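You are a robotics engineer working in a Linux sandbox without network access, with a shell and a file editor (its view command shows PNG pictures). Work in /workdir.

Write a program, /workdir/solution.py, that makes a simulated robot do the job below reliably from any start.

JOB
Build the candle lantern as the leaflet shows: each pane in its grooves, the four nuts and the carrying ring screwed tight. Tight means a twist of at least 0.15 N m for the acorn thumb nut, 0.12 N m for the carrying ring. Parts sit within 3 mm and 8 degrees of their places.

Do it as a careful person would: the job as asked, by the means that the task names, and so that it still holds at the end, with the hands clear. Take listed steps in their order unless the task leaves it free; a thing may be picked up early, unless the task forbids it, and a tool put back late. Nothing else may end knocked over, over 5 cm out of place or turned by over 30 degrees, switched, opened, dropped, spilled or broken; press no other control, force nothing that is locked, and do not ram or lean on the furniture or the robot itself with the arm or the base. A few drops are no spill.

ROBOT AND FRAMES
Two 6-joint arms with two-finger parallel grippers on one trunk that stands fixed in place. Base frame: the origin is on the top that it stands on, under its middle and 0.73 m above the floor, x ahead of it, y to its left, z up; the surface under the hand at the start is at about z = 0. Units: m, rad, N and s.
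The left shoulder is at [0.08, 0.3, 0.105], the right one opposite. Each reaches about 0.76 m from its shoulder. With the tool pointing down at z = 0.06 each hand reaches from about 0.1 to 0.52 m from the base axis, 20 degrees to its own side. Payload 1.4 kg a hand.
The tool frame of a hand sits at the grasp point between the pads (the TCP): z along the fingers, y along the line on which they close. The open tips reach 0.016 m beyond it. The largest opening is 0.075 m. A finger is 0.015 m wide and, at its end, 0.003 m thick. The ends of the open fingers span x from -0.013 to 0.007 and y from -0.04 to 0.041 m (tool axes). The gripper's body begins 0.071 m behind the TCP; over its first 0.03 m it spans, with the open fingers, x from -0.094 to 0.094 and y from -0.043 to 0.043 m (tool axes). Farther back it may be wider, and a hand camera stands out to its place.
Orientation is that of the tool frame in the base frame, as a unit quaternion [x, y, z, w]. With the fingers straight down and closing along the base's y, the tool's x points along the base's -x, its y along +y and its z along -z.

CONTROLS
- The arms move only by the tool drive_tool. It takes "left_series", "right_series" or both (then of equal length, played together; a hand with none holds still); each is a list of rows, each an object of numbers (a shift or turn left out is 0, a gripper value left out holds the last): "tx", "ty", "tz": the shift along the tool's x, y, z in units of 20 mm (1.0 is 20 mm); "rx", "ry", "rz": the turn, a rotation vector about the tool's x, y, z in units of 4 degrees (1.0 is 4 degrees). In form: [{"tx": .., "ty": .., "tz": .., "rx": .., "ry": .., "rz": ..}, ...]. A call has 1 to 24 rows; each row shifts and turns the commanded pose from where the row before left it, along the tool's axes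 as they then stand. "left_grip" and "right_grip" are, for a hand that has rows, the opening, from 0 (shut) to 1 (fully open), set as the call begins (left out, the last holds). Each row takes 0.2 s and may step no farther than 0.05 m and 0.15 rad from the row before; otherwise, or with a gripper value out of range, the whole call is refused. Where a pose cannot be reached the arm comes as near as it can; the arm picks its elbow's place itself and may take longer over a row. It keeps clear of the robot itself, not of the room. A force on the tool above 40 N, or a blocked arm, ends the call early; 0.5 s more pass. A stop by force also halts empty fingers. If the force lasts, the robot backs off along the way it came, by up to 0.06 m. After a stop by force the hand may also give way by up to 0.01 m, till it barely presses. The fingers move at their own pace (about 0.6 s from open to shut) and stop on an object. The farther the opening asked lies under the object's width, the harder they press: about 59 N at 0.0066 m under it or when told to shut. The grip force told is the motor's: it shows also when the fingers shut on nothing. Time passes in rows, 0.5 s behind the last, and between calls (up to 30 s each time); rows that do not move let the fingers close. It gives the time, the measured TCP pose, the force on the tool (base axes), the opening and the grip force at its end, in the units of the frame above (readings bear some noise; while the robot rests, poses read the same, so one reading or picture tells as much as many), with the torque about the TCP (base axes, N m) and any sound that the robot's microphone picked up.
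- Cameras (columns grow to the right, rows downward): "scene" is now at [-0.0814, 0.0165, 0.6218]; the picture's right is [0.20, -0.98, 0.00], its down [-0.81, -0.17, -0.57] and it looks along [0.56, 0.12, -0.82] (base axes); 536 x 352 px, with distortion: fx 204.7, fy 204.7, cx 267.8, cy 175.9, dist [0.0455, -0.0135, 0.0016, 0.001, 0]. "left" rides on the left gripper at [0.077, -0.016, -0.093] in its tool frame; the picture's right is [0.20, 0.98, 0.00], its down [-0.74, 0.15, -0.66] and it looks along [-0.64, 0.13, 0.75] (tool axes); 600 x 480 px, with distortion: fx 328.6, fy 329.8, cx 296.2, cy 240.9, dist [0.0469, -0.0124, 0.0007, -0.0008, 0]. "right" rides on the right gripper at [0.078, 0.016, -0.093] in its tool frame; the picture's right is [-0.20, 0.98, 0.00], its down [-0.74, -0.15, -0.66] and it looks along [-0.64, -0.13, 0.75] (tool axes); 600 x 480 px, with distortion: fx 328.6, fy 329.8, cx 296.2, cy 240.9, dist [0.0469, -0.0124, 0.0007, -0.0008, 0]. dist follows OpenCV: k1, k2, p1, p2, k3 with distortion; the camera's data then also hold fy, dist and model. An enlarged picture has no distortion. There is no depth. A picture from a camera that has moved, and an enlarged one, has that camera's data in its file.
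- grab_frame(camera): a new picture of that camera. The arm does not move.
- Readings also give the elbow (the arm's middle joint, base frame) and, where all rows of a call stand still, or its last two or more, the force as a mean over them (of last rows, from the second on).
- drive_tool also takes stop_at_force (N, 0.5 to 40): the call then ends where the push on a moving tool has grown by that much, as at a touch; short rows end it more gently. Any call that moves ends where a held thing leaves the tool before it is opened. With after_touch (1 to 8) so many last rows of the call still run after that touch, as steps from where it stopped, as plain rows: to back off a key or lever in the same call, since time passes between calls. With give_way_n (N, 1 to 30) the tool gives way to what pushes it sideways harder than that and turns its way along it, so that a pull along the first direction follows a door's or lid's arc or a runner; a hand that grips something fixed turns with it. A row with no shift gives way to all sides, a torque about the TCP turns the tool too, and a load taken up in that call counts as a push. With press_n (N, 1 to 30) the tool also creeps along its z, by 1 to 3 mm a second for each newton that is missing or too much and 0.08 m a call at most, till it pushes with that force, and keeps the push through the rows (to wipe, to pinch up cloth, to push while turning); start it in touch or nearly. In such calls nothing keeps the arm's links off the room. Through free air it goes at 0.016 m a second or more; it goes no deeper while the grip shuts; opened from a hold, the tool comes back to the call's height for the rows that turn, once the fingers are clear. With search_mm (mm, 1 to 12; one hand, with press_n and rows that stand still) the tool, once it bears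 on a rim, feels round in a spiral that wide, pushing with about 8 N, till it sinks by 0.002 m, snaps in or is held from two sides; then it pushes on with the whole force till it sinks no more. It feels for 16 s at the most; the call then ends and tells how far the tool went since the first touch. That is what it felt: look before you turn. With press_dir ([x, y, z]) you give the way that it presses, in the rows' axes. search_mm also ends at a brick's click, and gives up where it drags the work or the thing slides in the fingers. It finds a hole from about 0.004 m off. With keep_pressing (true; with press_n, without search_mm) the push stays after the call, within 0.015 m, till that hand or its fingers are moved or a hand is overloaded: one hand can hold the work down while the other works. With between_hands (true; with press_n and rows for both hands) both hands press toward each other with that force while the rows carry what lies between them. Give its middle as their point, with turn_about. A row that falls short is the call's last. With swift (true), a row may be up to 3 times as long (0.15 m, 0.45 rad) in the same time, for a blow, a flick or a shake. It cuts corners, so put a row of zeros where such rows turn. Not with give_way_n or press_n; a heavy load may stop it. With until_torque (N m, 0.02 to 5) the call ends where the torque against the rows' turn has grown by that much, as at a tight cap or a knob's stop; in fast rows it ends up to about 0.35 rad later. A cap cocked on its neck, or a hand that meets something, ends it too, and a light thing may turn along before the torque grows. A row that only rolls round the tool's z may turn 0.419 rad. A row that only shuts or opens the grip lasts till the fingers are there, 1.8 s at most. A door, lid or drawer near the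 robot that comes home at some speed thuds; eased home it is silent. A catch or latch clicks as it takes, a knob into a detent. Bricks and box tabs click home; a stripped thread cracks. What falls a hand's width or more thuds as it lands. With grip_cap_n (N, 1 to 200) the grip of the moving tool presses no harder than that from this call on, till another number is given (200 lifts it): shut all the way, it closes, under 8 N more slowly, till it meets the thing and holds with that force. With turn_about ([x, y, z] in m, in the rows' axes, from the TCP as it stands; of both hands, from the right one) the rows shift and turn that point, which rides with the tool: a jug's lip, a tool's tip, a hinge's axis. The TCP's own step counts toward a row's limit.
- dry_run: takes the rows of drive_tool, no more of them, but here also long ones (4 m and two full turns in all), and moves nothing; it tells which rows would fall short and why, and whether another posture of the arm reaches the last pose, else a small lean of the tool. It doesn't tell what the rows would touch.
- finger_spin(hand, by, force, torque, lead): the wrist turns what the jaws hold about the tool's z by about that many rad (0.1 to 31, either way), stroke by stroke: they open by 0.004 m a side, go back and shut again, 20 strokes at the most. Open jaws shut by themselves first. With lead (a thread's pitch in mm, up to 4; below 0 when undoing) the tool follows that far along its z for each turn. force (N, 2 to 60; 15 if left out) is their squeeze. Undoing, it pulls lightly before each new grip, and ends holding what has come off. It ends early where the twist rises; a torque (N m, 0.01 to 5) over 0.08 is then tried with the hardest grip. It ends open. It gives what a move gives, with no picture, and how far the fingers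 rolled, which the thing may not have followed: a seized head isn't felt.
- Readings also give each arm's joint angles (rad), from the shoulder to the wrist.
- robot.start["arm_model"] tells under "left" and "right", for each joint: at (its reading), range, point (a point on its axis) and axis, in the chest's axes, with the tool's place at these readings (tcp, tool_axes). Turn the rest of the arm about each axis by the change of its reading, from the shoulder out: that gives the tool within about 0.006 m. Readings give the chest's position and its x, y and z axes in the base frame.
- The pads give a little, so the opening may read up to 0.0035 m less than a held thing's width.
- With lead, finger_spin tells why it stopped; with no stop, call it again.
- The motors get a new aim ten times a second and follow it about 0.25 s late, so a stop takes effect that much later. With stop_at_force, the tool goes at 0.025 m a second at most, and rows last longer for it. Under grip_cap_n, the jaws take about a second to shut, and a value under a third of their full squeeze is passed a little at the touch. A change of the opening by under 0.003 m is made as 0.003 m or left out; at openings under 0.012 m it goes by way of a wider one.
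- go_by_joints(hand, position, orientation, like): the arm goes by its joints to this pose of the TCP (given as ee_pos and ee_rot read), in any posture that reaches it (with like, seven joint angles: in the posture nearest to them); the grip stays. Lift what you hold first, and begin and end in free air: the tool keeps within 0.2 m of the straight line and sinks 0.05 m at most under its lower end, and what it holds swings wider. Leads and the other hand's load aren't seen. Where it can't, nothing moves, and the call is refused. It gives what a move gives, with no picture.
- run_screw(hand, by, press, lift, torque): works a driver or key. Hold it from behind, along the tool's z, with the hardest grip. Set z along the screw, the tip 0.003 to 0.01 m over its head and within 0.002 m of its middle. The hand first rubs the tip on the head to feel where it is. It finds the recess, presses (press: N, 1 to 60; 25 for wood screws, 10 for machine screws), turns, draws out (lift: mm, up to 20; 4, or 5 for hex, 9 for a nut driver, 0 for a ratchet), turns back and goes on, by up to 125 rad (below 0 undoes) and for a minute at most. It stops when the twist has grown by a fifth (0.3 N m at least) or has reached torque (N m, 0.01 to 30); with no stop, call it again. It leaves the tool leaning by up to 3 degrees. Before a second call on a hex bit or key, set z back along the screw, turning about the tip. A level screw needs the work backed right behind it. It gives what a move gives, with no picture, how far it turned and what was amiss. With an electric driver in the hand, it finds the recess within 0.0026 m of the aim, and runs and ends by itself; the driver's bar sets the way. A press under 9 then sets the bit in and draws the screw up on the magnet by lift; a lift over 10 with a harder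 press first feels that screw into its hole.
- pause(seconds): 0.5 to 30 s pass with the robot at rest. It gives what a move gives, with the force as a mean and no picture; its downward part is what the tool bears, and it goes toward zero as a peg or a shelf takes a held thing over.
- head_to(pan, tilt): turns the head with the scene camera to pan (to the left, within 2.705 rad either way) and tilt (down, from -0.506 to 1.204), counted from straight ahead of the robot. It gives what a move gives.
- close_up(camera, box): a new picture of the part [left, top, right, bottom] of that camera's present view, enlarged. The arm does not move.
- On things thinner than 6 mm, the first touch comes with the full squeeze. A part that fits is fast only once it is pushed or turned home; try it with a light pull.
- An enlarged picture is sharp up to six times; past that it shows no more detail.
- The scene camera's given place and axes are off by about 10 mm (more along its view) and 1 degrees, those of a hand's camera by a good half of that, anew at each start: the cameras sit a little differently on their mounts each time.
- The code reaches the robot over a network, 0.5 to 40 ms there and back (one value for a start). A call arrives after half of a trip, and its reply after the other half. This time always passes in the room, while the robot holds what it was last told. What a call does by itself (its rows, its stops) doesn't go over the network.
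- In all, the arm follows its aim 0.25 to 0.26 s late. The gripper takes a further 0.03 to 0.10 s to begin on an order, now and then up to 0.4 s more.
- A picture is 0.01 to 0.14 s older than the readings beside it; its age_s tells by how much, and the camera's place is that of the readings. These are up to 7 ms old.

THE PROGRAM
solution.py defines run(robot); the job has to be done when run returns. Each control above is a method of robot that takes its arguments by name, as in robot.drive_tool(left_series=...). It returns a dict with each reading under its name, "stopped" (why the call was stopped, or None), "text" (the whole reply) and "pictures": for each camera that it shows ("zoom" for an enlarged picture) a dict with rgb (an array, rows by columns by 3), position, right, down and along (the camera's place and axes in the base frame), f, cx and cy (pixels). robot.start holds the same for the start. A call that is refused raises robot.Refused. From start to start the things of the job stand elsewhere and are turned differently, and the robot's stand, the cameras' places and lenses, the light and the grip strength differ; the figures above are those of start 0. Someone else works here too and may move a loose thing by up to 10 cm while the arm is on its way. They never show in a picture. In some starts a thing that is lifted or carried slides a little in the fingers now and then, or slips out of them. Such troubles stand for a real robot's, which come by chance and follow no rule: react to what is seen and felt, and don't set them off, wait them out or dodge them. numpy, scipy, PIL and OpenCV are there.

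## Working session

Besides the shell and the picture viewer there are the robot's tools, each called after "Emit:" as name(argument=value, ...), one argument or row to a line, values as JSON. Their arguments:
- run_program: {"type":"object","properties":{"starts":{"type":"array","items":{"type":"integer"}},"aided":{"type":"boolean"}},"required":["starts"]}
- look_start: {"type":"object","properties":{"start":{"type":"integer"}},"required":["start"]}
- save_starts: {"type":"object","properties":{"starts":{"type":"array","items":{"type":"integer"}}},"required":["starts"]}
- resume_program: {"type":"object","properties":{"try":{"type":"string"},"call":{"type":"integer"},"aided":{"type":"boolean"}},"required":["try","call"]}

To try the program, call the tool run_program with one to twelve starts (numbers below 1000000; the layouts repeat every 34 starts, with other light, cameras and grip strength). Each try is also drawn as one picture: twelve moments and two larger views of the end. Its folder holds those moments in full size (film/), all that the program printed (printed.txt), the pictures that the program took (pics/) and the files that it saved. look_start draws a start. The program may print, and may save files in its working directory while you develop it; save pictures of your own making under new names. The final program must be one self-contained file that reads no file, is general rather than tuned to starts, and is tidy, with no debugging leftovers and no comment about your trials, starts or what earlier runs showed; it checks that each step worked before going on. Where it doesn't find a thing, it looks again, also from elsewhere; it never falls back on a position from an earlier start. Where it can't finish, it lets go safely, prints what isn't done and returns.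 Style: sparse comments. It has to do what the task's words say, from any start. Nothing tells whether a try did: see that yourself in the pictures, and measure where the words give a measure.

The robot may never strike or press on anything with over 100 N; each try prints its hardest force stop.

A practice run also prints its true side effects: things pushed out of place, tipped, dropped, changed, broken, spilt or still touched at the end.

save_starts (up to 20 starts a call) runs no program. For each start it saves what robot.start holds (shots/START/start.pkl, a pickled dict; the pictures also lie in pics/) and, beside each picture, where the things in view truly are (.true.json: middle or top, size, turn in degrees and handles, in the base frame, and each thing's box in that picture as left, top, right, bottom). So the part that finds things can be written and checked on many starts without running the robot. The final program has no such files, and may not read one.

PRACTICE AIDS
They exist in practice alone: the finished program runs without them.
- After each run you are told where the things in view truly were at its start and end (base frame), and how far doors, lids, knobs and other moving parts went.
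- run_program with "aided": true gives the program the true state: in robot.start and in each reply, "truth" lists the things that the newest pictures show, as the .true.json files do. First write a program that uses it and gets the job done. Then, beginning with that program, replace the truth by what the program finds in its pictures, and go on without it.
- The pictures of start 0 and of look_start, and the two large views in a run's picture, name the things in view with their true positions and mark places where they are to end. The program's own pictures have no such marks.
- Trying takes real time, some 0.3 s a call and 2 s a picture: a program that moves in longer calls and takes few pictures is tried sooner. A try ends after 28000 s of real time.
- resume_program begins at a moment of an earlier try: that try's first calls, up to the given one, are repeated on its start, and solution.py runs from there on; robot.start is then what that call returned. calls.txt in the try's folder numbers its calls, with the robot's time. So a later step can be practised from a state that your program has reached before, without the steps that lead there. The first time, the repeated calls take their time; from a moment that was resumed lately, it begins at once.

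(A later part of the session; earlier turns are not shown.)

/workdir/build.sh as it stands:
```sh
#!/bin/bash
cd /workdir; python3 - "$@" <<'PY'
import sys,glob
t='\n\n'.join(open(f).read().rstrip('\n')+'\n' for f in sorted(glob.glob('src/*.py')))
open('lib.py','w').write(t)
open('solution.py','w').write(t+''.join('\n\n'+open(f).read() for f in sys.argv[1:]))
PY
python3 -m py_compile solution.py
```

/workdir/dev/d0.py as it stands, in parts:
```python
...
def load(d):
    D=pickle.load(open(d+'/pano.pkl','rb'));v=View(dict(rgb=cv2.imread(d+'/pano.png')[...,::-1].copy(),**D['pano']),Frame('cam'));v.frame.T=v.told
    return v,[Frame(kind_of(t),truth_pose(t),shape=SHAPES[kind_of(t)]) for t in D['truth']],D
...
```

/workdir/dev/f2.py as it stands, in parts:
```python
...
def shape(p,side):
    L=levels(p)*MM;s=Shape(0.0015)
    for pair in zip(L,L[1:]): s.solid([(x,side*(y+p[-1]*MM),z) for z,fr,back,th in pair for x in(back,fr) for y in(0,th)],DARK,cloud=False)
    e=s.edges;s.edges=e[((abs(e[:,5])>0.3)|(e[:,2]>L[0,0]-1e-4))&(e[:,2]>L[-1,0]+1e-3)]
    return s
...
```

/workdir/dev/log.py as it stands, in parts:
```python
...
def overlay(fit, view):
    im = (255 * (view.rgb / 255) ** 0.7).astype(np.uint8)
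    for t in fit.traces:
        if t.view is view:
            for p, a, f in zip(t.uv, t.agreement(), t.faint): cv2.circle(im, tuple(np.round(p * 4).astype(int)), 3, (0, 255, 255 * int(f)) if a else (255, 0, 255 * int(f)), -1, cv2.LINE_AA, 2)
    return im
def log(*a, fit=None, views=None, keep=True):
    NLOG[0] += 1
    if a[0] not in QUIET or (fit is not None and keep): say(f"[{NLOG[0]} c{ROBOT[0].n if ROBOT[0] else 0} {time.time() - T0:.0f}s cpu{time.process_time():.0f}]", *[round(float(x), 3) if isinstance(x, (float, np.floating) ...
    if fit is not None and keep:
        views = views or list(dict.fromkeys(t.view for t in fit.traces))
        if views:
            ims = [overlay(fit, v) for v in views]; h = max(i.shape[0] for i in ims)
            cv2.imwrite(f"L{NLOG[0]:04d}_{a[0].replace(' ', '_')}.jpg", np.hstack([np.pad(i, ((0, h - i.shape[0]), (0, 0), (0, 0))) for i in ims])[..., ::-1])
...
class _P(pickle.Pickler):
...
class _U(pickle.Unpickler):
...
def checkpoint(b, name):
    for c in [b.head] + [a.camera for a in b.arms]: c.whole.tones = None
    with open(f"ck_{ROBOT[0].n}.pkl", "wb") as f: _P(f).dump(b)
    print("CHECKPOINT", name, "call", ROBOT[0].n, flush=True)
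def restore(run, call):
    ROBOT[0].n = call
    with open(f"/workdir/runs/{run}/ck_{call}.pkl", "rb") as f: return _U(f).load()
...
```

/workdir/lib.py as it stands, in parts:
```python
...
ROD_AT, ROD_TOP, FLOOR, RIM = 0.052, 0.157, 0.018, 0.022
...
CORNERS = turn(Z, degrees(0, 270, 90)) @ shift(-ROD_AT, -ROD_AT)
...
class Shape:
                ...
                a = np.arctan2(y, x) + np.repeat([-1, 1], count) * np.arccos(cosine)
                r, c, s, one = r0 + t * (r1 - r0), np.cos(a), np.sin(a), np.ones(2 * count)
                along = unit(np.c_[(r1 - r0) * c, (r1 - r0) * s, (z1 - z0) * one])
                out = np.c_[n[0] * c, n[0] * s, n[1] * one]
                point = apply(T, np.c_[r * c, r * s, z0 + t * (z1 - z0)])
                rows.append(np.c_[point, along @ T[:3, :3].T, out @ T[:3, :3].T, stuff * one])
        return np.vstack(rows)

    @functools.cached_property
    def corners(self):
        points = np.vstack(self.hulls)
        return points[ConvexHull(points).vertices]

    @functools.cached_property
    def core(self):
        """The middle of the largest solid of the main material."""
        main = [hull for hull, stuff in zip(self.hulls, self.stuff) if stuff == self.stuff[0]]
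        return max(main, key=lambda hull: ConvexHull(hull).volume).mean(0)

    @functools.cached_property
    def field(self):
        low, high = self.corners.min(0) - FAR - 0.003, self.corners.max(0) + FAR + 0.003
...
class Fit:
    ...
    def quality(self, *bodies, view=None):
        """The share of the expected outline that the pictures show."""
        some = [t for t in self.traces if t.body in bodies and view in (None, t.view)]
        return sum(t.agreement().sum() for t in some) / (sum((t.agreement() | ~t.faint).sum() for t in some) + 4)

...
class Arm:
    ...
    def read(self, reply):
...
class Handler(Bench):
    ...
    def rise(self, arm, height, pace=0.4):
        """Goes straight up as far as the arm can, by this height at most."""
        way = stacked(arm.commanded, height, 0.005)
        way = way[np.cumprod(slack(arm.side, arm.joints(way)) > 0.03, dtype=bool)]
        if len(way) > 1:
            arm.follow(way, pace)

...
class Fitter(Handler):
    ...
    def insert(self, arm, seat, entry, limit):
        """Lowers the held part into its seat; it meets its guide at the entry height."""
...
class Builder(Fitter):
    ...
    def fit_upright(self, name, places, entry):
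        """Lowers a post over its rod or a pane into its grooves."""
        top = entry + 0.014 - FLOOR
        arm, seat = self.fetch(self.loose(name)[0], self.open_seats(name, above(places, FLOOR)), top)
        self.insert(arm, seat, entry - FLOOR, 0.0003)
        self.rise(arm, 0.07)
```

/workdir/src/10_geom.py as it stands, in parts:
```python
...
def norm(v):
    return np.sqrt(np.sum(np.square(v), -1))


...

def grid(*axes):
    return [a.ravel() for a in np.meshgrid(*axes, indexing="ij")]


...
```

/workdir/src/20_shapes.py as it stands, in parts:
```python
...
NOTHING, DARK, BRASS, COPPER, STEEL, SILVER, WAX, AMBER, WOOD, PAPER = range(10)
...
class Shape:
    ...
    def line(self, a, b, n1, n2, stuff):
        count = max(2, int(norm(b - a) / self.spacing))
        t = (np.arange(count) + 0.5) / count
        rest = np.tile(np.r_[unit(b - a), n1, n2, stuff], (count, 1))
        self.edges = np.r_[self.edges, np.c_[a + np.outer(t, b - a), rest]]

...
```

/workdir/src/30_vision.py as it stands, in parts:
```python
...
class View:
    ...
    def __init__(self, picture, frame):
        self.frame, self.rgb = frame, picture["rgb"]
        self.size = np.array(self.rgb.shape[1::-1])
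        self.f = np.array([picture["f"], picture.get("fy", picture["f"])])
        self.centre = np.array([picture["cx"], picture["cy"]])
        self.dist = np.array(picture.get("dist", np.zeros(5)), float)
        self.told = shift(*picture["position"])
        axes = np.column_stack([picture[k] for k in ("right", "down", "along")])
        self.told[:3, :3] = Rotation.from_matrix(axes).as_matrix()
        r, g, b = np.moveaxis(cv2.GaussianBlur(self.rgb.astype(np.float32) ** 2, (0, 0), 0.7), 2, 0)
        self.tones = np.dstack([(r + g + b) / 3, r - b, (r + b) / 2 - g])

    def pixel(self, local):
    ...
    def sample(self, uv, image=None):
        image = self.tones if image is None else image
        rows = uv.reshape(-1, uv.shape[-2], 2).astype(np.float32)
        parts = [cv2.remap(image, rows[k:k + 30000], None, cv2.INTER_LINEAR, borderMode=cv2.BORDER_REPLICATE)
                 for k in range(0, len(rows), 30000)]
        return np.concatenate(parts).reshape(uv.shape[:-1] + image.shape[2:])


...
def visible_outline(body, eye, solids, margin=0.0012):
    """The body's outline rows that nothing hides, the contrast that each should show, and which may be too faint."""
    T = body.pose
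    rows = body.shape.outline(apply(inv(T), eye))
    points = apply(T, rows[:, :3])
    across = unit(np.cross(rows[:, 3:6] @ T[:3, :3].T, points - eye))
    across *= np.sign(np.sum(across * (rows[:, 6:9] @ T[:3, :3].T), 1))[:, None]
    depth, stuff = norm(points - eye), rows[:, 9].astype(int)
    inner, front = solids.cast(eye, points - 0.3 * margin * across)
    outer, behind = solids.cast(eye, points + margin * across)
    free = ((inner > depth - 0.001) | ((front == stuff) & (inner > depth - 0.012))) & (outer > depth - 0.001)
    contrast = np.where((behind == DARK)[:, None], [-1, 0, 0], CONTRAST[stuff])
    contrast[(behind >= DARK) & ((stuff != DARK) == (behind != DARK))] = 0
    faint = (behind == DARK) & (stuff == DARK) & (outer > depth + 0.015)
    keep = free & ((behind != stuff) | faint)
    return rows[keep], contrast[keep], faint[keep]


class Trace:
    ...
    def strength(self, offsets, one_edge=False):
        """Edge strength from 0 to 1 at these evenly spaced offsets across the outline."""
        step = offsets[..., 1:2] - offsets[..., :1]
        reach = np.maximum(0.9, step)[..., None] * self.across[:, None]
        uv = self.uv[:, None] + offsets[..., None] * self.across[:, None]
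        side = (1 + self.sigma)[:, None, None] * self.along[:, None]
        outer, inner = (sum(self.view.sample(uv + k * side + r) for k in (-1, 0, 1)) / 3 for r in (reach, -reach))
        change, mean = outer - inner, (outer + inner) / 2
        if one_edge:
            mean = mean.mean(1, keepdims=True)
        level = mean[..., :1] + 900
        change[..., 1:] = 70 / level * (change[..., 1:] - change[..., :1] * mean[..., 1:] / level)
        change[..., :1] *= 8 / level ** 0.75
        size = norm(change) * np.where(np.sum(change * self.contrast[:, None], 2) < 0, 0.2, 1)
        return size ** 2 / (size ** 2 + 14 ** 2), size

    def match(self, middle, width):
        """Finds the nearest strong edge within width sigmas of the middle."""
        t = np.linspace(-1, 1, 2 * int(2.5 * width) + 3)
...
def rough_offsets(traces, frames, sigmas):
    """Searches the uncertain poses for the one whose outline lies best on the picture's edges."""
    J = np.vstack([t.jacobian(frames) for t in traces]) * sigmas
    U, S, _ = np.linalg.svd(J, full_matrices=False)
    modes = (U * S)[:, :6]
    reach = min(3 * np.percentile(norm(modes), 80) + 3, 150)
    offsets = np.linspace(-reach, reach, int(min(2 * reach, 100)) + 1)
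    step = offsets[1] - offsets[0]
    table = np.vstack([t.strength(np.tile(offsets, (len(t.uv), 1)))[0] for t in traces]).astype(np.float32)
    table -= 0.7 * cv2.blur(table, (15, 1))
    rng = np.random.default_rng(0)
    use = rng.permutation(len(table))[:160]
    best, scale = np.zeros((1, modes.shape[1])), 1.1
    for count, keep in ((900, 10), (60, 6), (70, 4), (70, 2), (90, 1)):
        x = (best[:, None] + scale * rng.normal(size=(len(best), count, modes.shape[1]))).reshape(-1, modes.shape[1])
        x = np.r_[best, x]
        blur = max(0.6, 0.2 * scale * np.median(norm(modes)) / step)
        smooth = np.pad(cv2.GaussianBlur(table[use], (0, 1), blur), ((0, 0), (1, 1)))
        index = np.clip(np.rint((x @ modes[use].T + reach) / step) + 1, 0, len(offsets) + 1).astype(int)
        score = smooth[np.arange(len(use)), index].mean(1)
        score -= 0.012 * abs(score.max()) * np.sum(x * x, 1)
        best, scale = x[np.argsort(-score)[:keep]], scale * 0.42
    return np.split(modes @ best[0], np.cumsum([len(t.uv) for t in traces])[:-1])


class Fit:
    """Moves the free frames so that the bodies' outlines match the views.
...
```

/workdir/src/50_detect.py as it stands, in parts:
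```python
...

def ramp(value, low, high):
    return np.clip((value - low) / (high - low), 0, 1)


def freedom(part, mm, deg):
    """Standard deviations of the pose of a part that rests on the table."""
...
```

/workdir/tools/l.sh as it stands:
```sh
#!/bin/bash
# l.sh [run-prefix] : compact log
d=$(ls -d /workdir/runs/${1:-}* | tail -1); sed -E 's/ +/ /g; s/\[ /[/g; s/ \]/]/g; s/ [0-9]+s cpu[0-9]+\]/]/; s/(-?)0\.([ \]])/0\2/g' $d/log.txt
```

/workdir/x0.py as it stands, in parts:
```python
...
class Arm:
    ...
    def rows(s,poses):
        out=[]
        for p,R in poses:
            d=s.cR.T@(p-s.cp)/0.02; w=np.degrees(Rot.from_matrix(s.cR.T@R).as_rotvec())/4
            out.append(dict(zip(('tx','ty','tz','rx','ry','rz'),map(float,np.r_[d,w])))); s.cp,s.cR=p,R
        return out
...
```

```bash
cd /workdir && tools/l.sh | cut -c1-200
```

```text
[4 c208] inspect post [0.85, 0.93, 0.0, 0.9] 1.401 [3.58 0.93 -0.62 0.34 0.35 -0.53] [1.29 -0.4 -1.17 -0.04 0.09 0.11] [-0.36 0.17 0. 0.01 -0.07 -0.09]
[5 c211] inspect post [0.88, 0.92, 0.93, 0.0, 0.91, 0.87] 0.229 [0.08 0.78 -3.65 0.03 0.39 -0.72] [4.18 -0.08 1.44 0.14 0.08 -0.33] [-0.44 0.33 0.01 0.01 -0.11 -0.07]
[6 c211] miss [-1.11 5.76 150.57 0.29 0.91 0.54]
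[9 c216] inspect post [0.88, 0.9, 0.78, 0.0, 0.93, 0.91] 0.23 [-0.97 -0.12 -0.76 0.45 0.11 0.37] [4.14 0.39 3.79 0.26 -0.01 0.09] [0.31 0.01 0.01 0.03 -0.06 0.03]
[10 c216] miss [0.06 -1.24 148.93 -0.07 0.07 -0.99]
[14 c223] inspect post [0.88, 0.87, 0.71, 0.0, 0.92, 0.91] 0.225 [0.43 -0.07 0.21 0.36 0.18 0.28] [2.63 0.72 1.29 0.19 -0. 0.1] [0.12 0.1 0.01 0.02 -0.06 -0.01]
[15 c223] miss [-0.21 1.23 148.44 0.12 0.06 -0.44]
[18 c228] inspect post [0.91, 0.9, 0.86, 0.0, 0.88, 0.89] 0.193 [-1.08 0.07 -0.25 -0.34 -0.09 -0.19] [-0.47 -0.17 -0.86 0.06 0.08 -0.07] [-0.04 -0.07 -0. -0. -0.02 -0.03]
[19 c228] miss [-0.95 -0.09 146.86 -0.13 0.09 0.63]
[21 c232] inspect post [0.93, 0.93, 0.83, 0.0, 0.9, 0.9] 0.189 [-0.62 0.11 -0.35 -0.06 -0.08 -0.13] [-1.58 -0.28 -0.78 0.01 -0.01 -0.01] [0.17 -0.17 -0. 0.07 0.01 0.04]
[22 c232] miss [-0.1 -1.21 147.32 -0.08 -0.01 0.31]
[24 c236] inspect post [0.91, 0.93, 0.88, 0.0, 0.9, 0.9] 0.188 [-0.48 0.03 -0.31 -0.02 0.04 -0.06] [-0.68 -0.9 0.1 -0.04 -0.01 0.04] [0.11 -0.09 0. 0.04 0. 0.]
[25 c236] miss [-1.05 -0.48 146.23 0.06 0.04 0.4]
[28 c241] inspect post [0.91, 0.93, 0.92, 0.0, 0.9, 0.86] 0.181 [-0.53 0.09 -0.76 -0.05 -0.08 -0.15] [-0.25 -0.86 -0.13 -0.11 0.03 0.12] [-0. 0.06 -0. -0.01 0.01 -0.03]
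TRIAL 0 (0, 0) [-0.31 0.3 3.03] [-1.24 0.56 -5.61] [0.6 -2.1 -0.5]
[35 c253] inspect post [0.91, 0.95, 0.92, 0.0, 0.9, 0.87] 0.183 [0.18 -0. -0.03 0.01 0.01 -0.02] [-0.18 0.8 -0.46 -0.06 0. 0.03] [-0.05 0.14 0. 0.02 0.01 0.02]
TRIAL 0 (1.2, 0) [0.18 -0.2 3.36] [-0.1 -0.23 -5.48] [1.7 -2.4 -0.6]
[42 c265] inspect post [0.93, 0.96, 0.93, 0.0, 0.92, 0.86] 0.186 [-0.24 -0.04 -0.17 0.02 -0.04 0.03] [0.22 -0.64 0.99 0.02 -0.02 -0.07] [0.12 -0.14 0.01 0.01 0. 0.01]
TRIAL 0 (-1.2, 0) [-0.98 0.99 3.36] [0.63 -0.35 -4.94] [1.6 -1.2 -0.3]
[49 c277] inspect post [0.91, 0.95, 0.86, 0.0, 0.88, 0.85] 0.183 [-0.12 -0.03 -0.06 -0.03 0.05 0.02] [-0.01 0.39 -0.16 -0.05 0.02 0.05] [-0.08 0.12 0. 0. 0. -0.01]
TRIAL 0 (0, 1.2) [-0.01 0.97 2.54] [-0.23 0.11 -5.35] [3.6 -1.7 -0.5]
[57 c290] inspect post [0.93, 0.96, 0.94, 0.0, 0.89, 0.88] 0.185 [0.11 -0.03 0.06 -0.07 0.04 -0.05] [0.17 0.36 -0.55 -0.01 -0.01 -0.03] [-0.07 0.05 -0. -0.01 0. -0.01]
TRIAL 0 (0, -1.2) [0.56 -0.75 3.32] [0. -0.44 -5.1] [1.5 -1. -0.1]
[60 c297] inspect post [0.89, 0.88, 0.92, 0.0, 0.91, 0.86] 0.197 [0.17 0.02 0.14 0.01 -0.02 0.] [-0.16 -0.67 0.58 0.01 -0.04 -0.06] [0.09 -0.03 0. -0.03 -0.01 -0.01]
TRIAL 0 (-2.4, 0) [-2.88 1.19 2.78] [-1.08 0.88 -4.41] [2.1 -2.5 -0.1]
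[69 c311] inspect post [0.89, 0.89, 0.9, 0.0, 0.9, 0.84] 0.199 [0.19 0.01 -0.29 0.03 -0.01 -0.02] [0.28 1.06 -0.24 -0.08 0.02 0.03] [-0.14 0.27 0.01 -0.01 -0.01 -0.]
TRIAL 0 (-1.2, 2.2) [-0.63 3.17 4.24] [1.5 4.99 -0.56] [2. -1.6 3.8]
[76 c323] inspect post [0.89, 0.96, 0.9, 0.0, 0.89, 0.83] 0.187 [-0.09 -0.05 0.14 -0.09 -0.03 -0.02] [0.16 0.21 -0.36 -0.01 0.01 -0.] [-0.03 -0.06 0. -0.02 0.01 0.]
TRIAL 0 (-1.2, -2.2) [-0.92 -2.57 3.39] [1.78 -1.3 -0.95] [3.2 2. 5.8]
[83 c334] inspect post [0.93, 0.93, 0.92, 0.0, 0.9, 0.83] 0.182 [0.04 0.1 0.06 -0.01 0.43 -0.13] [-0.58 -0.32 -0.28 -0.01 0.04 0.02] [0.03 -0.06 -0. -0.02 -0.01 -0.02]
TRIAL 0 (2.2, 0) [2. 0.51 2.88] [5.63 2.33 -0.29] [0.7 -0.5 5.1]
[87 c342] inspect post [0.92, 0.96, 0.92, 0.0, 0.87, 0.81] 0.187 [-0.04 -0.03 0.13 0.01 0.05 0.02] [-0.45 -0.96 0.43 0.02 -0.03 -0.05] [0.14 -0.21 -0. -0. -0. 0.]
TRIAL 1 (0, 0) [0.08 0.13 2.47] [0.48 -0.3 -4.67] [2.1 -1.4 -0.6]
[94 c353] inspect post [0.93, 0.95, 0.93, 0.0, 0.84, 0.85] 0.188 [0.39 -0.01 0.19 -0.02 0.01 -0.01] [0.08 0.3 -0.45 -0.03 -0.02 -0.] [-0.08 -0.01 0. 0.02 0.01 -0.]
TRIAL 1 (1.2, 0) [2.3 0.13 3.32] [6.7 0.29 -0.32] [0.7 0.3 3.7]
[103 c367] inspect post [0.93, 0.96, 0.93, 0.0, 0.89, 0.82] 0.181 [0.27 0. 0.3 -0.02 0.06 -0.03] [-0.43 0.1 -0.12 -0.05 -0.03 0.] [0.04 0.07 -0. -0.01 0. -0.02]
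TRIAL 1 (-1.2, 0) [-1.31 -0.2 2.99] [-1.09 0.68 -5.29] [1.8 -2.2 -0.7]
[109 c377] inspect post [0.93, 0.96, 0.93, 0.0, 0.89, 0.83] 0.185 [0.02 -0.01 -0.05 0.05 0. 0.05] [-0.5 -0.61 0.11 -0.04 -0.01 0.03] [0.05 -0.06 -0. -0.01 -0.02 0.01]
TRIAL 1 (0, 1.2) [0.05 0.51 2.87] [0.01 -0.3 -7.03] [4.8 -2.1 1.8]
[112 c384] inspect post [0.93, 0.96, 0.94, 0.0, 0.88, 0.85] 0.182 [0.07 -0. -0.13 -0.06 -0.06 -0.06] [0.83 1.08 -0.25 -0.04 0.01 0.01] [-0.14 0.26 0.01 -0.02 0. 0.01]
TRIAL 1 (0, -1.2) [0.04 -1.59 2.97] [3.9 0.18 -0.67] [1.6 -0.4 3.9]
[119 c395] inspect post [0.89, 0.94, 0.9, 0.0, 0.92, 0.86] 0.192 [-0.63 -0.05 -0.26 0.01 0.07 0.06] [-0.34 -1.11 0.71 0.06 -0.02 -0.07] [0.16 -0.32 0. 0.02 0. 0.06]
TRIAL 1 (-2.4, 0) [-1.77 0.34 3.3] [-0.92 0.56 -3.08] [1.5 -0.4 -2.3]
[123 c403] inspect post [0.93, 0.96, 0.9, 0.0, 0.88, 0.83] 0.185 [0.03 -0.03 -0.01 -0.04 -0.08 0.01] [0.52 0.2 -0.01 -0.03 -0.02 0.03] [-0.07 0.07 0. -0.02 0.01 -0.06]
TRIAL 1 (-1.2, 2.2) [-1.27 2.77 2.93] [2.41 3.65 -0.62] [2.6 -0.3 3.5]
[130 c414] inspect post [0.93, 0.96, 0.92, 0.0, 0.91, 0.84] 0.188 [0.67 0.07 0.29 0.03 -0.04 -0.05] [-0.08 0.73 -0.59 -0.01 -0.02 0.01] [-0.06 0.08 0. 0.01 0.01 0.01]
TRIAL 1 (-1.2, -2.2) [-1.28 -2.18 3.45] [1.44 -2. -0.95] [2.8 1. 6.8]
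[136 c424] inspect post [0.91, 0.93, 0.93, 0.0, 0.89, 0.86] 0.185 [-0.17 0.01 -0.18 0.05 0.28 -0.02] [-0.05 0.12 -0.2 0.01 0.04 0.04] [-0.03 0.04 0. 0. 0. -0.]
TRIAL 1 (2.2, 0) [2.75 0.68 2.98] [6.03 0.69 -0.47] [0.3 0. 4.1]
```

View /workdir/runs/028_start10/L0009_inspect.jpg

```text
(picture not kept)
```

View /workdir/runs/028_start10/L0136_inspect.jpg

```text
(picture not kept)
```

```bash
cd /workdir && python3 - <<'EOF'
p='src/30_vision.py'; s=open(p).read()
s=s.replace('''        r, g, b = np.moveaxis(cv2.GaussianBlur(self.rgb.astype(np.float32) ** 2, (0, 0), 0.7), 2, 0)
        self.tones = np.dstack([(r + g + b) / 3, r - b, (r + b) / 2 - g])
''','''
    @functools.cached_property
    def tones(self):
        r, g, b = np.moveaxis(cv2.GaussianBlur(self.rgb.astype(np.float32) ** 2, (0, 0), 0.7), 2, 0)
        return np.dstack([(r + g + b) / 3, r - b, (r + b) / 2 - g])
''')
s=s.replace("(inner > depth - 0.012)","(inner > depth - 0.03)")
open(p,'w').write(s)
p='dev/log.py'; s=open(p).read()
s=s.replace('''    for c in [b.head] + [a.camera for a in b.arms]: c.whole.tones = None
''','')
s+='''View.__getstate__ = lambda s: {k: v for k, v in s.__dict__.items() if k != "tones"}
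DUMP = [False]; _fit_init = Fit.__init__
def _dumping(s, views, groups, free, others=(), **kw):
    if DUMP[0] and views[0].size[0] <= 600:
        with open(f"F{NLOG[0] + 1:04d}.pkl", "wb") as f: _P(f).dump((views, groups, free, list(others)))
    _fit_init(s, views, groups, free, others, **kw)
Fit.__init__ = _dumping
def load_fit(path):
    with open(path, "rb") as f: return _U(f).load()
'''
open(p,'w').write(s)
EOF
cat > dev/r5.py <<'EOF'
@guarded
def run(robot):
    DUMP[0] = True
    b = restore("025_start10", 203); arm = b.left
    b.insert(arm, b.seat, ROD_TOP - FLOOR, 0.0003); b.rise(arm, 0.07); checkpoint(b, "post")
    b.fit_upright("post", CORNERS, ROD_TOP); checkpoint(b, "post")
EOF
./build.sh dev/log.py dev/r5.py
```

```text
(no output)
```

Emit:
resume_program(
  try="025_start10",
  call=203,
)

```text
start 10: the program ran to its end; ended at 356 s after 94 calls; force stops 0; side effects: none; picture: runs/029_start10/film.png
truly, at the start (base frame, m): lantern base middle [0.268, -0.002, 0.079], turned -8.0 degrees; candle socket middle [0.192, 0.197, 0.018], turned -44.0 degrees; wax candle middle [0.294, -0.186, 0.032], turned -51.0 degrees; grooved corner post middle [0.424, 0.173, 0.01], turned -105.0 degrees; amber pane middle [0.39, -0.264, 0.067], turned -129.0 degrees; grooved corner post middle [0.338, 0.228, 0.01], turned -93.0 degrees; amber pane middle [0.427, -0.294, 0.067], turned -129.0 degrees; grooved corner post middle [0.277, 0.311, 0.01], turned -91.0 degrees; amber pane middle [0.455, -0.317, 0.067], turned -129.0 degrees; grooved corner post middle [0.231, 0.391, 0.01], turned -121.0 degrees; amber pane middle [0.488, -0.343, 0.067], turned -129.0 degrees; lantern roof middle [0.442, 0.009, 0.037], turned -169.0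 degrees; acorn thumb nut middle [0.501, -0.128, 0.015], turned -146.0 degrees; acorn thumb nut middle [0.23, -0.118, 0.015], turned -79.0 degrees; acorn thumb nut middle [0.555, -0.136, 0.015], turned 123.0 degrees; acorn thumb nut middle [0.351, -0.111, 0.015], turned 69.0 degrees
truly, at the end (base frame, m): lantern base middle [0.268, -0.002, 0.079], turned -8.0 degrees; candle socket middle [0.268, -0.003, 0.036], turned -113.0 degrees; wax candle middle [0.268, -0.002, 0.07], turned -69.0 degrees; grooved corner post middle [0.424, 0.173, 0.01], turned -105.0 degrees; amber pane middle [0.39, -0.264, 0.067], turned -129.0 degrees; grooved corner post middle [0.338, 0.228, 0.01], turned -93.0 degrees; amber pane middle [0.427, -0.294, 0.067], turned -129.0 degrees; grooved corner post middle [0.312, -0.06, 0.081], turned 173.0 degrees; amber pane middle [0.455, -0.317, 0.067], turned -129.0 degrees; grooved corner post middle [0.209, -0.047, 0.081], turned -9.0 degrees; amber pane middle [0.488, -0.343, 0.067], turned -129.0 degrees; lantern roof middle [0.442, 0.009, 0.037], turned -169.0 degrees; acorn thumb nut middle [0.23, -0.118, 0.015], turned -79.0 degrees; acorn thumb nut middle [0.351, -0.111, 0.015], turned 69.0 degrees; carrying ring middle [0.41, -0.121, 0.029], turned 103.0 degrees; pane rack middle [0.441, -0.305, 0.015], turned -129.0 degrees
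CHECKPOINT post call 252
CHECKPOINT post call 297
```

```bash
cd /workdir && tools/l.sh | cut -c1-200; ls runs/029*/
```

```text
[4 c208] inspect post [0.92, 0.93, 0.0, 0.9] 1.388 [1.5 1.56 1.52 -0.73 0.23 -1.27] [3.71 -0.81 -3.1 0.49 0.22 0.43] [-0.46 0.14 0. 0.01 -0.07 -0.09]
[5 c211] inspect post [0.93, 0.9, 0.83, 0.0, 0.9, 0.91] 0.221 [-1.85 1.38 -1.75 -1.08 0.28 -1.53] [8.03 -0.12 0.81 0.67 0.21 -0.24] [-0.49 0.2 0.02 0.07 -0.11 -0.04]
[6 c211] miss [-1.22 5.92 148.19 0.33 1.11 1.42]
[9 c216] inspect post [0.91, 0.94, 0.91, 0.0, 0.92, 0.86] 0.232 [0.7 0.05 1.42 0.06 0.35 0.04] [-2.27 -0.73 -2.18 -0.06 -0.28 0.45] [0.37 0.11 -0. -0.02 -0.04 -0.02]
[10 c216] miss [0.11 -1.2 155.13 0. -0.36 -0.2]
[12 c220] inspect post [0.93, 0.94, 0.93, 0.0, 0.89, 0.89] 0.188 [-1.17 0.02 -0.95 -0.02 0.17 -0.09] [1. -0.8 1.19 0.1 0.02 -0.09] [0.1 -0.19 0.01 0.02 -0.03 0.]
[13 c220] miss [-0.94 0.04 143.64 0.38 0.04 -0.1]
[15 c224] inspect post [0.93, 0.96, 0.93, 0.0, 0.9, 0.89] 0.185 [-0.06 -0.03 0.2 0. 0.05 0.03] [0.07 -0.36 0.19 0.04 -0.02 0.01] [0.06 0. 0. 0.02 -0.03 0.02]
[16 c224] miss [-0.82 -0.01 143.03 0.27 -0.09 -0.22]
[18 c226] lowered 132.0 [-0.21 -2.75 137.81 -0.94 -0.29 -0.02] [1.7 0.2 8.2] None
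[19 c227] lowered 145.0 [0.65 -2.08 145.46 -0.38 -0.18 -0.17] [-2.9 2.3 -6.1] None
[21 c231] inspect post [0.93, 0.91, 0.93, 0.0, 0.91, 0.88] 0.176 [0.43 0.02 0.34 0.12 1. -0.02] [0.05 0.91 -0.78 0.01 0.04 0.11] [-0.07 0.3 0. 0.01 0. -0.01]
[22 c231] miss [1.32 1.26 143.99 0.76 -0.08 -0.29]
[24 c235] inspect post [0.91, 0.94, 0.93, 0.0, 0.89, 0.87] 0.187 [0.69 0.03 0.78 0.04 0.11 0.02] [-0.42 0.04 -0.06 0.02 -0.04 0.01] [0.1 -0.07 -0. 0.02 -0.01 -0.01]
[25 c235] miss [-0.42 -0.53 143.24 0.15 0.19 -0.32]
[31 c241] lowered 132.0 [-0.64 -0.77 137.08 -0.69 -0.28 0.03] [1.1 1.2 6.2] None
[32 c242] lowered 145.0 [-0.97 -0.44 145.59 -0.43 -0.1 -0.17] [-0.8 2.8 -6.] None
[35 c247] inspect post [0.91, 0.96, 0.92, 0.0, 0.86, 0.88] 0.185 [0.69 0.04 0.42 0.05 0.05 0.05] [-0.8 0.52 -1.29 -0. -0.04 0.06] [-0.02 0.06 -0.01 0.01 -0. -0.02]
[36 c247] miss [0.21 1.35 145.35 0.15 -0.09 -0.11]
[38 c249] lowered 132.0 [0.37 1.16 131.13 0.27 -0.05 -0.22] [2.6 -2.6 0.] None
[39 c250] lowered -4.0 [1.63 -1.31 -0.69 -0.29 -0.31 0.02] [-1.5 3.6 2.] None
[40 c252] plan post 0.0 left [1.01, 0.0, 1.06, 1.09]
[41 c252] passes 1
[42 c254] locate post 0.89 [0.39 -0. -1.42 0.02 0.02 -0.05] [0.84 0.14 -2.77 2.28 0.74 -0.11]
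[44 c256] locate post 0.833 [0.67 -0.01 -0.91 -0. -0.27 -0.02] [0.51 0.4 -2.47 0.25 -0.23 -0.04]
[47 c258] at grip [0.81 0.57 -0.98 0.12 0.05 -0.13]
[48 c259] gripped post 19.9 53.2
[49 c267] locate post 0.937 [0.09 -0.01 -0.45 0.32 -1.28 -0.15] [2.2 -1.29 -4.18 -0.15 0.08 -0.63]
[51 c269] locate post 0.935 [0.42 -0.01 -0.17 0.08 -0.69 -0.1] [-0.55 -0.25 -1. 0.02 -0.04 -0.07]
[54 c271] at grip [-0.15 0.77 -0.99 0.17 -0.06 -0.27]
[55 c272] gripped post 19.9 52.9
[59 c281] inspect post [0.88, 0.93, 0.88, 0.93] 0.82 [1.09 0.41 -1.15 0.81 -2.89 0.61] [0.15 0.06 -0.36 0.38 -0.16 -0.04] [0.45 -0.3 -0. 0.02 0.04 -0.03]
[60 c284] inspect post [0.92, 0.93, 0.92, 0.88, 0.92, 0.96] 0.236 [1.22 0.49 -1.24 0.96 -2.55 0.75] [1.2 -1.37 0.68 -0.06 -0.57 -0.02] [0.52 -0.52 0. 0.02 0.06 -0.04]
[61 c284] miss [3.1 -1.66 152.62 -0.19 -3.18 -1.24]
[63 c288] inspect post [0.88, 0.95, 0.94, 0.87, 0.93, 0.95] 0.229 [0.05 0.05 -0.06 -0.06 0.14 -0.05] [0. -0.54 0.02 -0.12 0.01 0.08] [-0.02 0.11 0.01 -0.02 0.05 0.02]
[64 c288] miss [1.02 -0.02 144.61 0.29 -0.32 0.15]
[70 c294] lowered 132.0 [-0.75 -0.36 131.47 0.33 0.17 -0.24] [2.7 1.6 0.7] None
[71 c295] lowered -4.0 [0.42 -0.49 -0.91 0.21 -0.21 -0.24] [1.3 -0.1 4.8] None
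F0004.pkl
F0005.pkl
F0009.pkl
F0012.pkl
F0015.pkl
F0021.pkl
F0024.pkl
F0035.pkl
F0042.pkl
F0044.pkl
F0049.pkl
F0051.pkl
F0059.pkl
F0060.pkl
F0063.pkl
L0004_inspect.jpg
L0005_inspect.jpg
L0009_inspect.jpg
L0012_inspect.jpg
L0015_inspect.jpg
L0021_inspect.jpg
L0024_inspect.jpg
L0035_inspect.jpg
L0042_locate.jpg
L0044_locate.jpg
L0049_locate.jpg
L0051_locate.jpg
L0059_inspect.jpg
L0060_inspect.jpg
L0063_inspect.jpg
calls.txt
ck_252.pkl
ck_297.pkl
film
film.png
log.txt
pics
printed.txt
solution.py
```

```bash
cd /workdir && cat > dev/v1.py <<'EOF'
import sys, os; sys.path.insert(0, ".")
exec(open("lib.py").read()); exec(open("dev/log.py").read())
def say(*a, **k): print(*a)
run = sys.argv[1]
import glob
run = sorted(glob.glob(f"runs/{run}*"))[-1]
for n in sys.argv[2:]:
    views, groups, free, others = load_fit(f"{run}/F{int(n):04d}.pkl")
    t = time.process_time()
    fit = Fit(views, groups, free, others)
    print(n, round(time.process_time() - t, 2), [round(fit.quality(*g, view=v), 2) for g in groups for v in views], *map(mmdeg, (fit.x * fit.sigmas).reshape(-1, 6)[:3]))
    ims = [overlay(fit, v) for v in views]; h = max(i.shape[0] for i in ims)
    cv2.imwrite(f"/tmp/v{n}.png", np.hstack([np.pad(i, ((0, h - i.shape[0]), (0, 0), (0, 0))) for i in ims])[..., ::-1])
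EOF
python3 dev/v1.py 029 4 5 9 12 15 21 24 35 59 60 63
```

```text
4 0.09 [0.92, 0.93, 0.0, 0.9] [ 1.5   1.56  1.52 -0.73  0.23 -1.27] [ 3.71 -0.81 -3.1   0.49  0.22  0.43] [-0.46  0.14  0.    0.01 -0.07 -0.09]
5 0.13 [0.93, 0.9, 0.83, 0.0, 0.9, 0.91] [-1.85  1.38 -1.75 -1.08  0.28 -1.53] [ 8.03 -0.12  0.81  0.67  0.21 -0.24] [-0.49  0.2   0.02  0.07 -0.11 -0.04]
9 0.13 [0.91, 0.94, 0.91, 0.0, 0.92, 0.86] [0.7  0.05 1.42 0.06 0.35 0.04] [-2.27 -0.73 -2.18 -0.06 -0.28  0.45] [ 0.37  0.11 -0.   -0.02 -0.04 -0.02]
12 0.12 [0.93, 0.94, 0.93, 0.0, 0.89, 0.89] [-1.17  0.02 -0.95 -0.02  0.17 -0.09] [ 1.   -0.8   1.19  0.1   0.02 -0.09] [ 0.1  -0.19  0.01  0.02 -0.03  0.  ]
15 0.13 [0.93, 0.96, 0.93, 0.0, 0.9, 0.89] [-0.06 -0.03  0.2   0.    0.05  0.03] [ 0.07 -0.36  0.19  0.04 -0.02  0.01] [ 0.06  0.    0.    0.02 -0.03  0.02]
21 0.14 [0.93, 0.91, 0.93, 0.0, 0.91, 0.88] [ 0.43  0.02  0.34  0.12  1.   -0.02] [ 0.05  0.91 -0.78  0.01  0.04  0.11] [-0.07  0.3   0.    0.01  0.   -0.01]
24 0.13 [0.91, 0.94, 0.93, 0.0, 0.89, 0.87] [0.69 0.03 0.78 0.04 0.11 0.02] [-0.42  0.04 -0.06  0.02 -0.04  0.01] [ 0.1  -0.07 -0.    0.02 -0.01 -0.01]
35 0.14 [0.91, 0.96, 0.92, 0.0, 0.86, 0.88] [0.69 0.04 0.42 0.05 0.05 0.05] [-0.8   0.52 -1.29 -0.   -0.04  0.06] [-0.02  0.06 -0.01  0.01 -0.   -0.02]
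59 0.1 [0.88, 0.93, 0.88, 0.93] [ 1.09  0.41 -1.15  0.81 -2.89  0.61] [ 0.15  0.06 -0.36  0.38 -0.16 -0.04] [ 0.45 -0.3  -0.    0.02  0.04 -0.03]
60 0.15 [0.92, 0.93, 0.92, 0.88, 0.92, 0.96] [ 1.22  0.49 -1.24  0.96 -2.55  0.75] [ 1.2  -1.37  0.68 -0.06 -0.57 -0.02] [ 0.52 -0.52  0.    0.02  0.06 -0.04]
63 0.15 [0.88, 0.95, 0.94, 0.87, 0.93, 0.95] [ 0.05  0.05 -0.06 -0.06  0.14 -0.05] [ 0.   -0.54  0.02 -0.12  0.01  0.08] [-0.02  0.11  0.01 -0.02  0.05  0.02]
```

View /workdir/runs/029_start10/L0024_inspect.jpg

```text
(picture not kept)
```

```bash
cd /workdir && python3 - <<'EOF'
p='src/30_vision.py'; s=open(p).read()
s=s.replace('''        return np.dstack([(r + g + b) / 3, r - b, (r + b) / 2 - g])
''','''        return np.dstack([(r + g + b) / 3, r - b, (r + b) / 2 - g])

    @functools.cached_property
    def bright(self):
        return np.percentile(self.tones[::8, ::8, 0], 80)
''')
s=s.replace('''        size = norm(change) * np.where(np.sum(change * self.contrast[:, None], 2) < 0, 0.2, 1)
        return size ** 2 / (size ** 2 + 14 ** 2), size
''','''        size = norm(change) * np.where(np.sum(change * self.contrast[:, None], 2) < 0, 0.2, 1)
        within = self.view.sample(uv - 1.5 * self.across[:, None] - reach)[..., 0] / self.view.bright
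        pale = ramp(within, 0.35, 0.6) * (self.rows[:, 9:] == DARK)
        return (1 - 0.8 * pale) * size ** 2 / (size ** 2 + 14 ** 2), size
''')
s=s.replace('''    use = rng.permutation(len(table))[:160]
''','''    leverage = np.cumsum(np.sum(U[:, :6] ** 2 * np.minimum(1, abs(modes).max(0)), 1))
    use = np.searchsorted(leverage, (np.arange(160) + 0.5) / 160 * leverage[-1])
''')
open(p,'w').write(s)
p='src/50_detect.py'; s=open(p).read()
s=s.replace('''def ramp(value, low, high):
    return np.clip((value - low) / (high - low), 0, 1)


''','')
open(p,'w').write(s)
p='src/10_geom.py'; s=open(p).read()
s=s.replace('''def grid(*axes):''','''def ramp(value, low, high):
    return np.clip((value - low) / (high - low), 0, 1)


def grid(*axes):''')
open(p,'w').write(s)
p='src/20_shapes.py'; s=open(p).read()
s=s.replace("count = max(2, int(norm(b - a) / self.spacing))","count = max(2, int(norm(b - a) / self.spacing))")
open(p,'w').write(s)
EOF
./build.sh; python3 dev/v1.py 029 4 5 9 12 15 21 24 35 42 44 49 51 59 60 63; python3 dev/d1.py 2>&1 | tail -20
```

```text
4 0.12 [0.93, 0.93, 0.0, 0.9] [-1.81  1.36 -1.82 -1.12  0.3  -1.56] [ 4.68 -1.16 -1.53  0.59  0.16 -0.3 ] [-0.43  0.03  0.01  0.01 -0.07 -0.08]
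5 0.17 [0.93, 0.92, 0.93, 0.0, 0.91, 0.91] [-1.97  1.42 -1.65 -1.    0.22 -1.46] [ 6.16 -0.92 -0.7   0.59  0.25  0.04] [-0.48  0.22  0.01  0.02 -0.09 -0.06]
9 0.17 [0.92, 0.91, 0.77, 0.0, 0.92, 0.89] [-1.09  0.06  0.12  0.11  0.32  0.05] [ 5.28  0.28  3.22  0.25 -0.17  0.36] [ 0.38  0.04  0.01  0.04 -0.04  0.02]
12 0.16 [0.91, 0.94, 0.93, 0.0, 0.89, 0.89] [-1.08  0.03 -0.87 -0.01  0.17 -0.09] [ 0.91 -0.81  1.11  0.1   0.01 -0.09] [ 0.1  -0.19  0.01  0.02 -0.03  0.  ]
15 0.15 [0.93, 0.96, 0.94, 0.0, 0.9, 0.88] [-0.08 -0.03  0.19  0.    0.05  0.03] [ 0.09 -0.35  0.2   0.04 -0.02  0.  ] [ 0.06  0.    0.    0.02 -0.03  0.02]
21 0.17 [0.93, 0.91, 0.93, 0.0, 0.91, 0.87] [ 1.    0.06  0.73  0.17  1.   -0.02] [-0.49  0.92 -1.12 -0.    0.04  0.12] [-0.06  0.3  -0.    0.01  0.   -0.  ]
24 0.16 [0.93, 0.94, 0.93, 0.0, 0.89, 0.87] [1.2  0.05 1.23 0.07 0.13 0.03] [-0.77  0.09 -0.37  0.03 -0.05  0.02] [ 0.11 -0.08 -0.    0.03 -0.01 -0.  ]
35 0.17 [0.93, 0.96, 0.92, 0.0, 0.87, 0.87] [1.19 0.05 0.87 0.07 0.07 0.07] [-1.31  0.54 -1.7  -0.   -0.06  0.05] [-0.02  0.04 -0.01  0.02 -0.01 -0.01]
42 0.02 [0.87] [ 0.38 -0.   -1.43  0.02  0.02 -0.05] [ 0.85  0.13 -2.81  2.26  0.74 -0.11]
44 0.02 [0.84] [ 0.62 -0.01 -0.97 -0.01 -0.25 -0.02] [ 0.53  0.38 -2.6   0.2  -0.27 -0.04]
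49 0.02 [0.94] [ 0.23 -0.01 -0.36  0.24 -3.1  -0.24] [ 0.32 -1.19 -4.36  0.03 -0.45 -0.66]
51 0.02 [0.94] [ 0.42 -0.01 -0.17  0.08 -0.69 -0.1 ] [-0.55 -0.25 -1.01  0.02 -0.04 -0.07]
59 0.13 [0.88, 0.91, 0.88, 0.92] [ 1.13  0.42 -1.19  0.82 -2.92  0.62] [ 0.19  0.05 -0.31  0.37 -0.17 -0.02] [ 0.45 -0.31 -0.    0.02  0.04 -0.03]
60 0.19 [0.92, 0.91, 0.9, 0.88, 0.92, 0.96] [ 1.22  0.5  -1.24  0.97 -2.53  0.75] [ 1.17 -1.3   0.72 -0.05 -0.55 -0.02] [ 0.51 -0.48  0.    0.02  0.06 -0.04]
63 0.18 [0.88, 0.95, 0.91, 0.9, 0.93, 0.95] [ 0.05  0.05 -0.06 -0.06  0.14 -0.05] [ 0.01 -0.52  0.03 -0.12  0.01  0.08] [-0.02  0.11  0.01 -0.02  0.05  0.01]
start11 19 missing [] 10.9s ba96/90 ro94/93 ra55/44 ra52/39 ra50/51 po93/96 po93/95 po86/96 po84/95 po64/78 po60/77 po60/73 so97/95 ca98/92 ri53/95 nu98/93 nu98/95 nu98/94 nu95/93
start14 19 missing [] 8.5s ba93/92 ro96/94 ro34/54 ra73/88 ra66/88 ra44/59 po81/95 po77/94 po76/95 po74/94 po66/40 po65/74 po63/39 so92/90 ca96/86 ri64/96 ri33/53 ri30/55 nu99/96 nu99/95 nu97/96 nu93/95
_start3 19 missing [] 8.7s ba95/90 ro94/93 ra86/73 ra81/71 po91/95 po90/95 po79/95 po72/96 po62/77 po61/69 po57/72 so99/90 ca82/83 ri47/92 nu99/96 nu99/95 nu99/96 nu99/94
_start5 19 missing [] 9.7s ba88/92 ba37/52 ro98/91 ra76/74 ra70/74 po90/95 po89/96 po70/96 po70/78 po69/95 po60/75 po59/74 so99/92 ca100/91 ca35/55 ri54/93 nu99/96 nu99/94 nu99/96 nu97/91
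_start0 19 missing [] 9.8s ba95/91 ro96/93 ra89/77 ra87/77 ra48/45 po92/96 po84/96 po83/86 po82/96 po66/62 po61/62 po61/66 so96/87 ca95/88 ri54/95 nu99/94 nu98/94 nu98/96 nu96/90 nu51/42
start10 19 missing [] 9.0s ba93/92 ro98/95 ro46/41 ro35/58 ra92/66 ra91/66 ra55/54 po92/96 po87/96 po84/95 po76/95 po61/42 po61/63 po61/40 so93/85 ca93/89 ca36/71 ri56/95 nu100/95 nu100/93 nu99/94 nu98/93
start13 18 missing [] 8.9s ba92/87 ro85/89 ra83/65 ra81/65 po85/95 po85/95 po84/95 po84/95 po62/62 po62/57 po58/54 so98/91 ca94/85 ca34/54 ri57/40 nu99/94 nu98/95 nu97/96 nu94/96
start16 19 missing [] 8.9s ba84/90 ro100/94 ro44/43 ra80/76 ra78/75 ra47/73 po98/95 po96/92 po88/95 po85/95 po67/68 po54/65 po45/48 so97/94 ca82/71 ri55/95 nu97/73 nu97/91 nu96/95 nu95/95
start17 18 missing ['nut'] 10.2s ba97/90 ro96/90 ra81/62 ra80/67 ra47/63 po92/95 po89/91 po80/96 po78/95 po68/77 po55/38 po54/59 so98/89 ca88/81 ri51/96 nu99/93 nu99/95 nu96/92
start18 19 missing [] 9.1s ba88/93 ro79/93 ra84/60 ra84/71 ra43/51 po86/96 po77/96 po75/95 po73/96 po66/63 po59/65 po59/67 so93/91 ca82/74 ri54/93 nu99/95 nu98/96 nu96/96 nu95/93
_start2 19 missing [] 8.5s ba83/86 ro67/90 ra75/44 ra66/79 ra42/52 po91/96 po89/95 po85/95 po80/95 po65/70 po64/65 po50/67 so98/74 ca98/78 ri55/63 nu100/96 nu98/96 nu95/96 nu90/95
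_start4 19 missing [] 8.4s ba88/85 ro91/93 ra85/76 ra77/75 ra49/56 po92/96 po86/96 po82/95 po70/96 po69/67 po68/68 po67/61 so100/95 ca100/75 ri45/94 nu100/96 nu99/94 nu98/95 nu94/93
_start7 19 missing [] 7.9s ba76/89 ro82/90 ra82/74 ra77/74 po96/96 po95/95 po83/95 po83/96 po65/67 po57/41 po57/42 so96/96 ca98/82 ca36/62 ri50/97 ri30/61 ri30/61 nu100/94 nu99/94 nu99/95 nu99/93
_start9 19 missing [] 9.4s ba85/88 ro90/92 ra76/73 ra74/73 ra52/50 po92/95 po89/95 po85/96 po79/96 po67/73 po67/71 po63/61 so91/90 ca87/90 ri52/90 nu99/92 nu99/96 nu98/94 nu98/94
```

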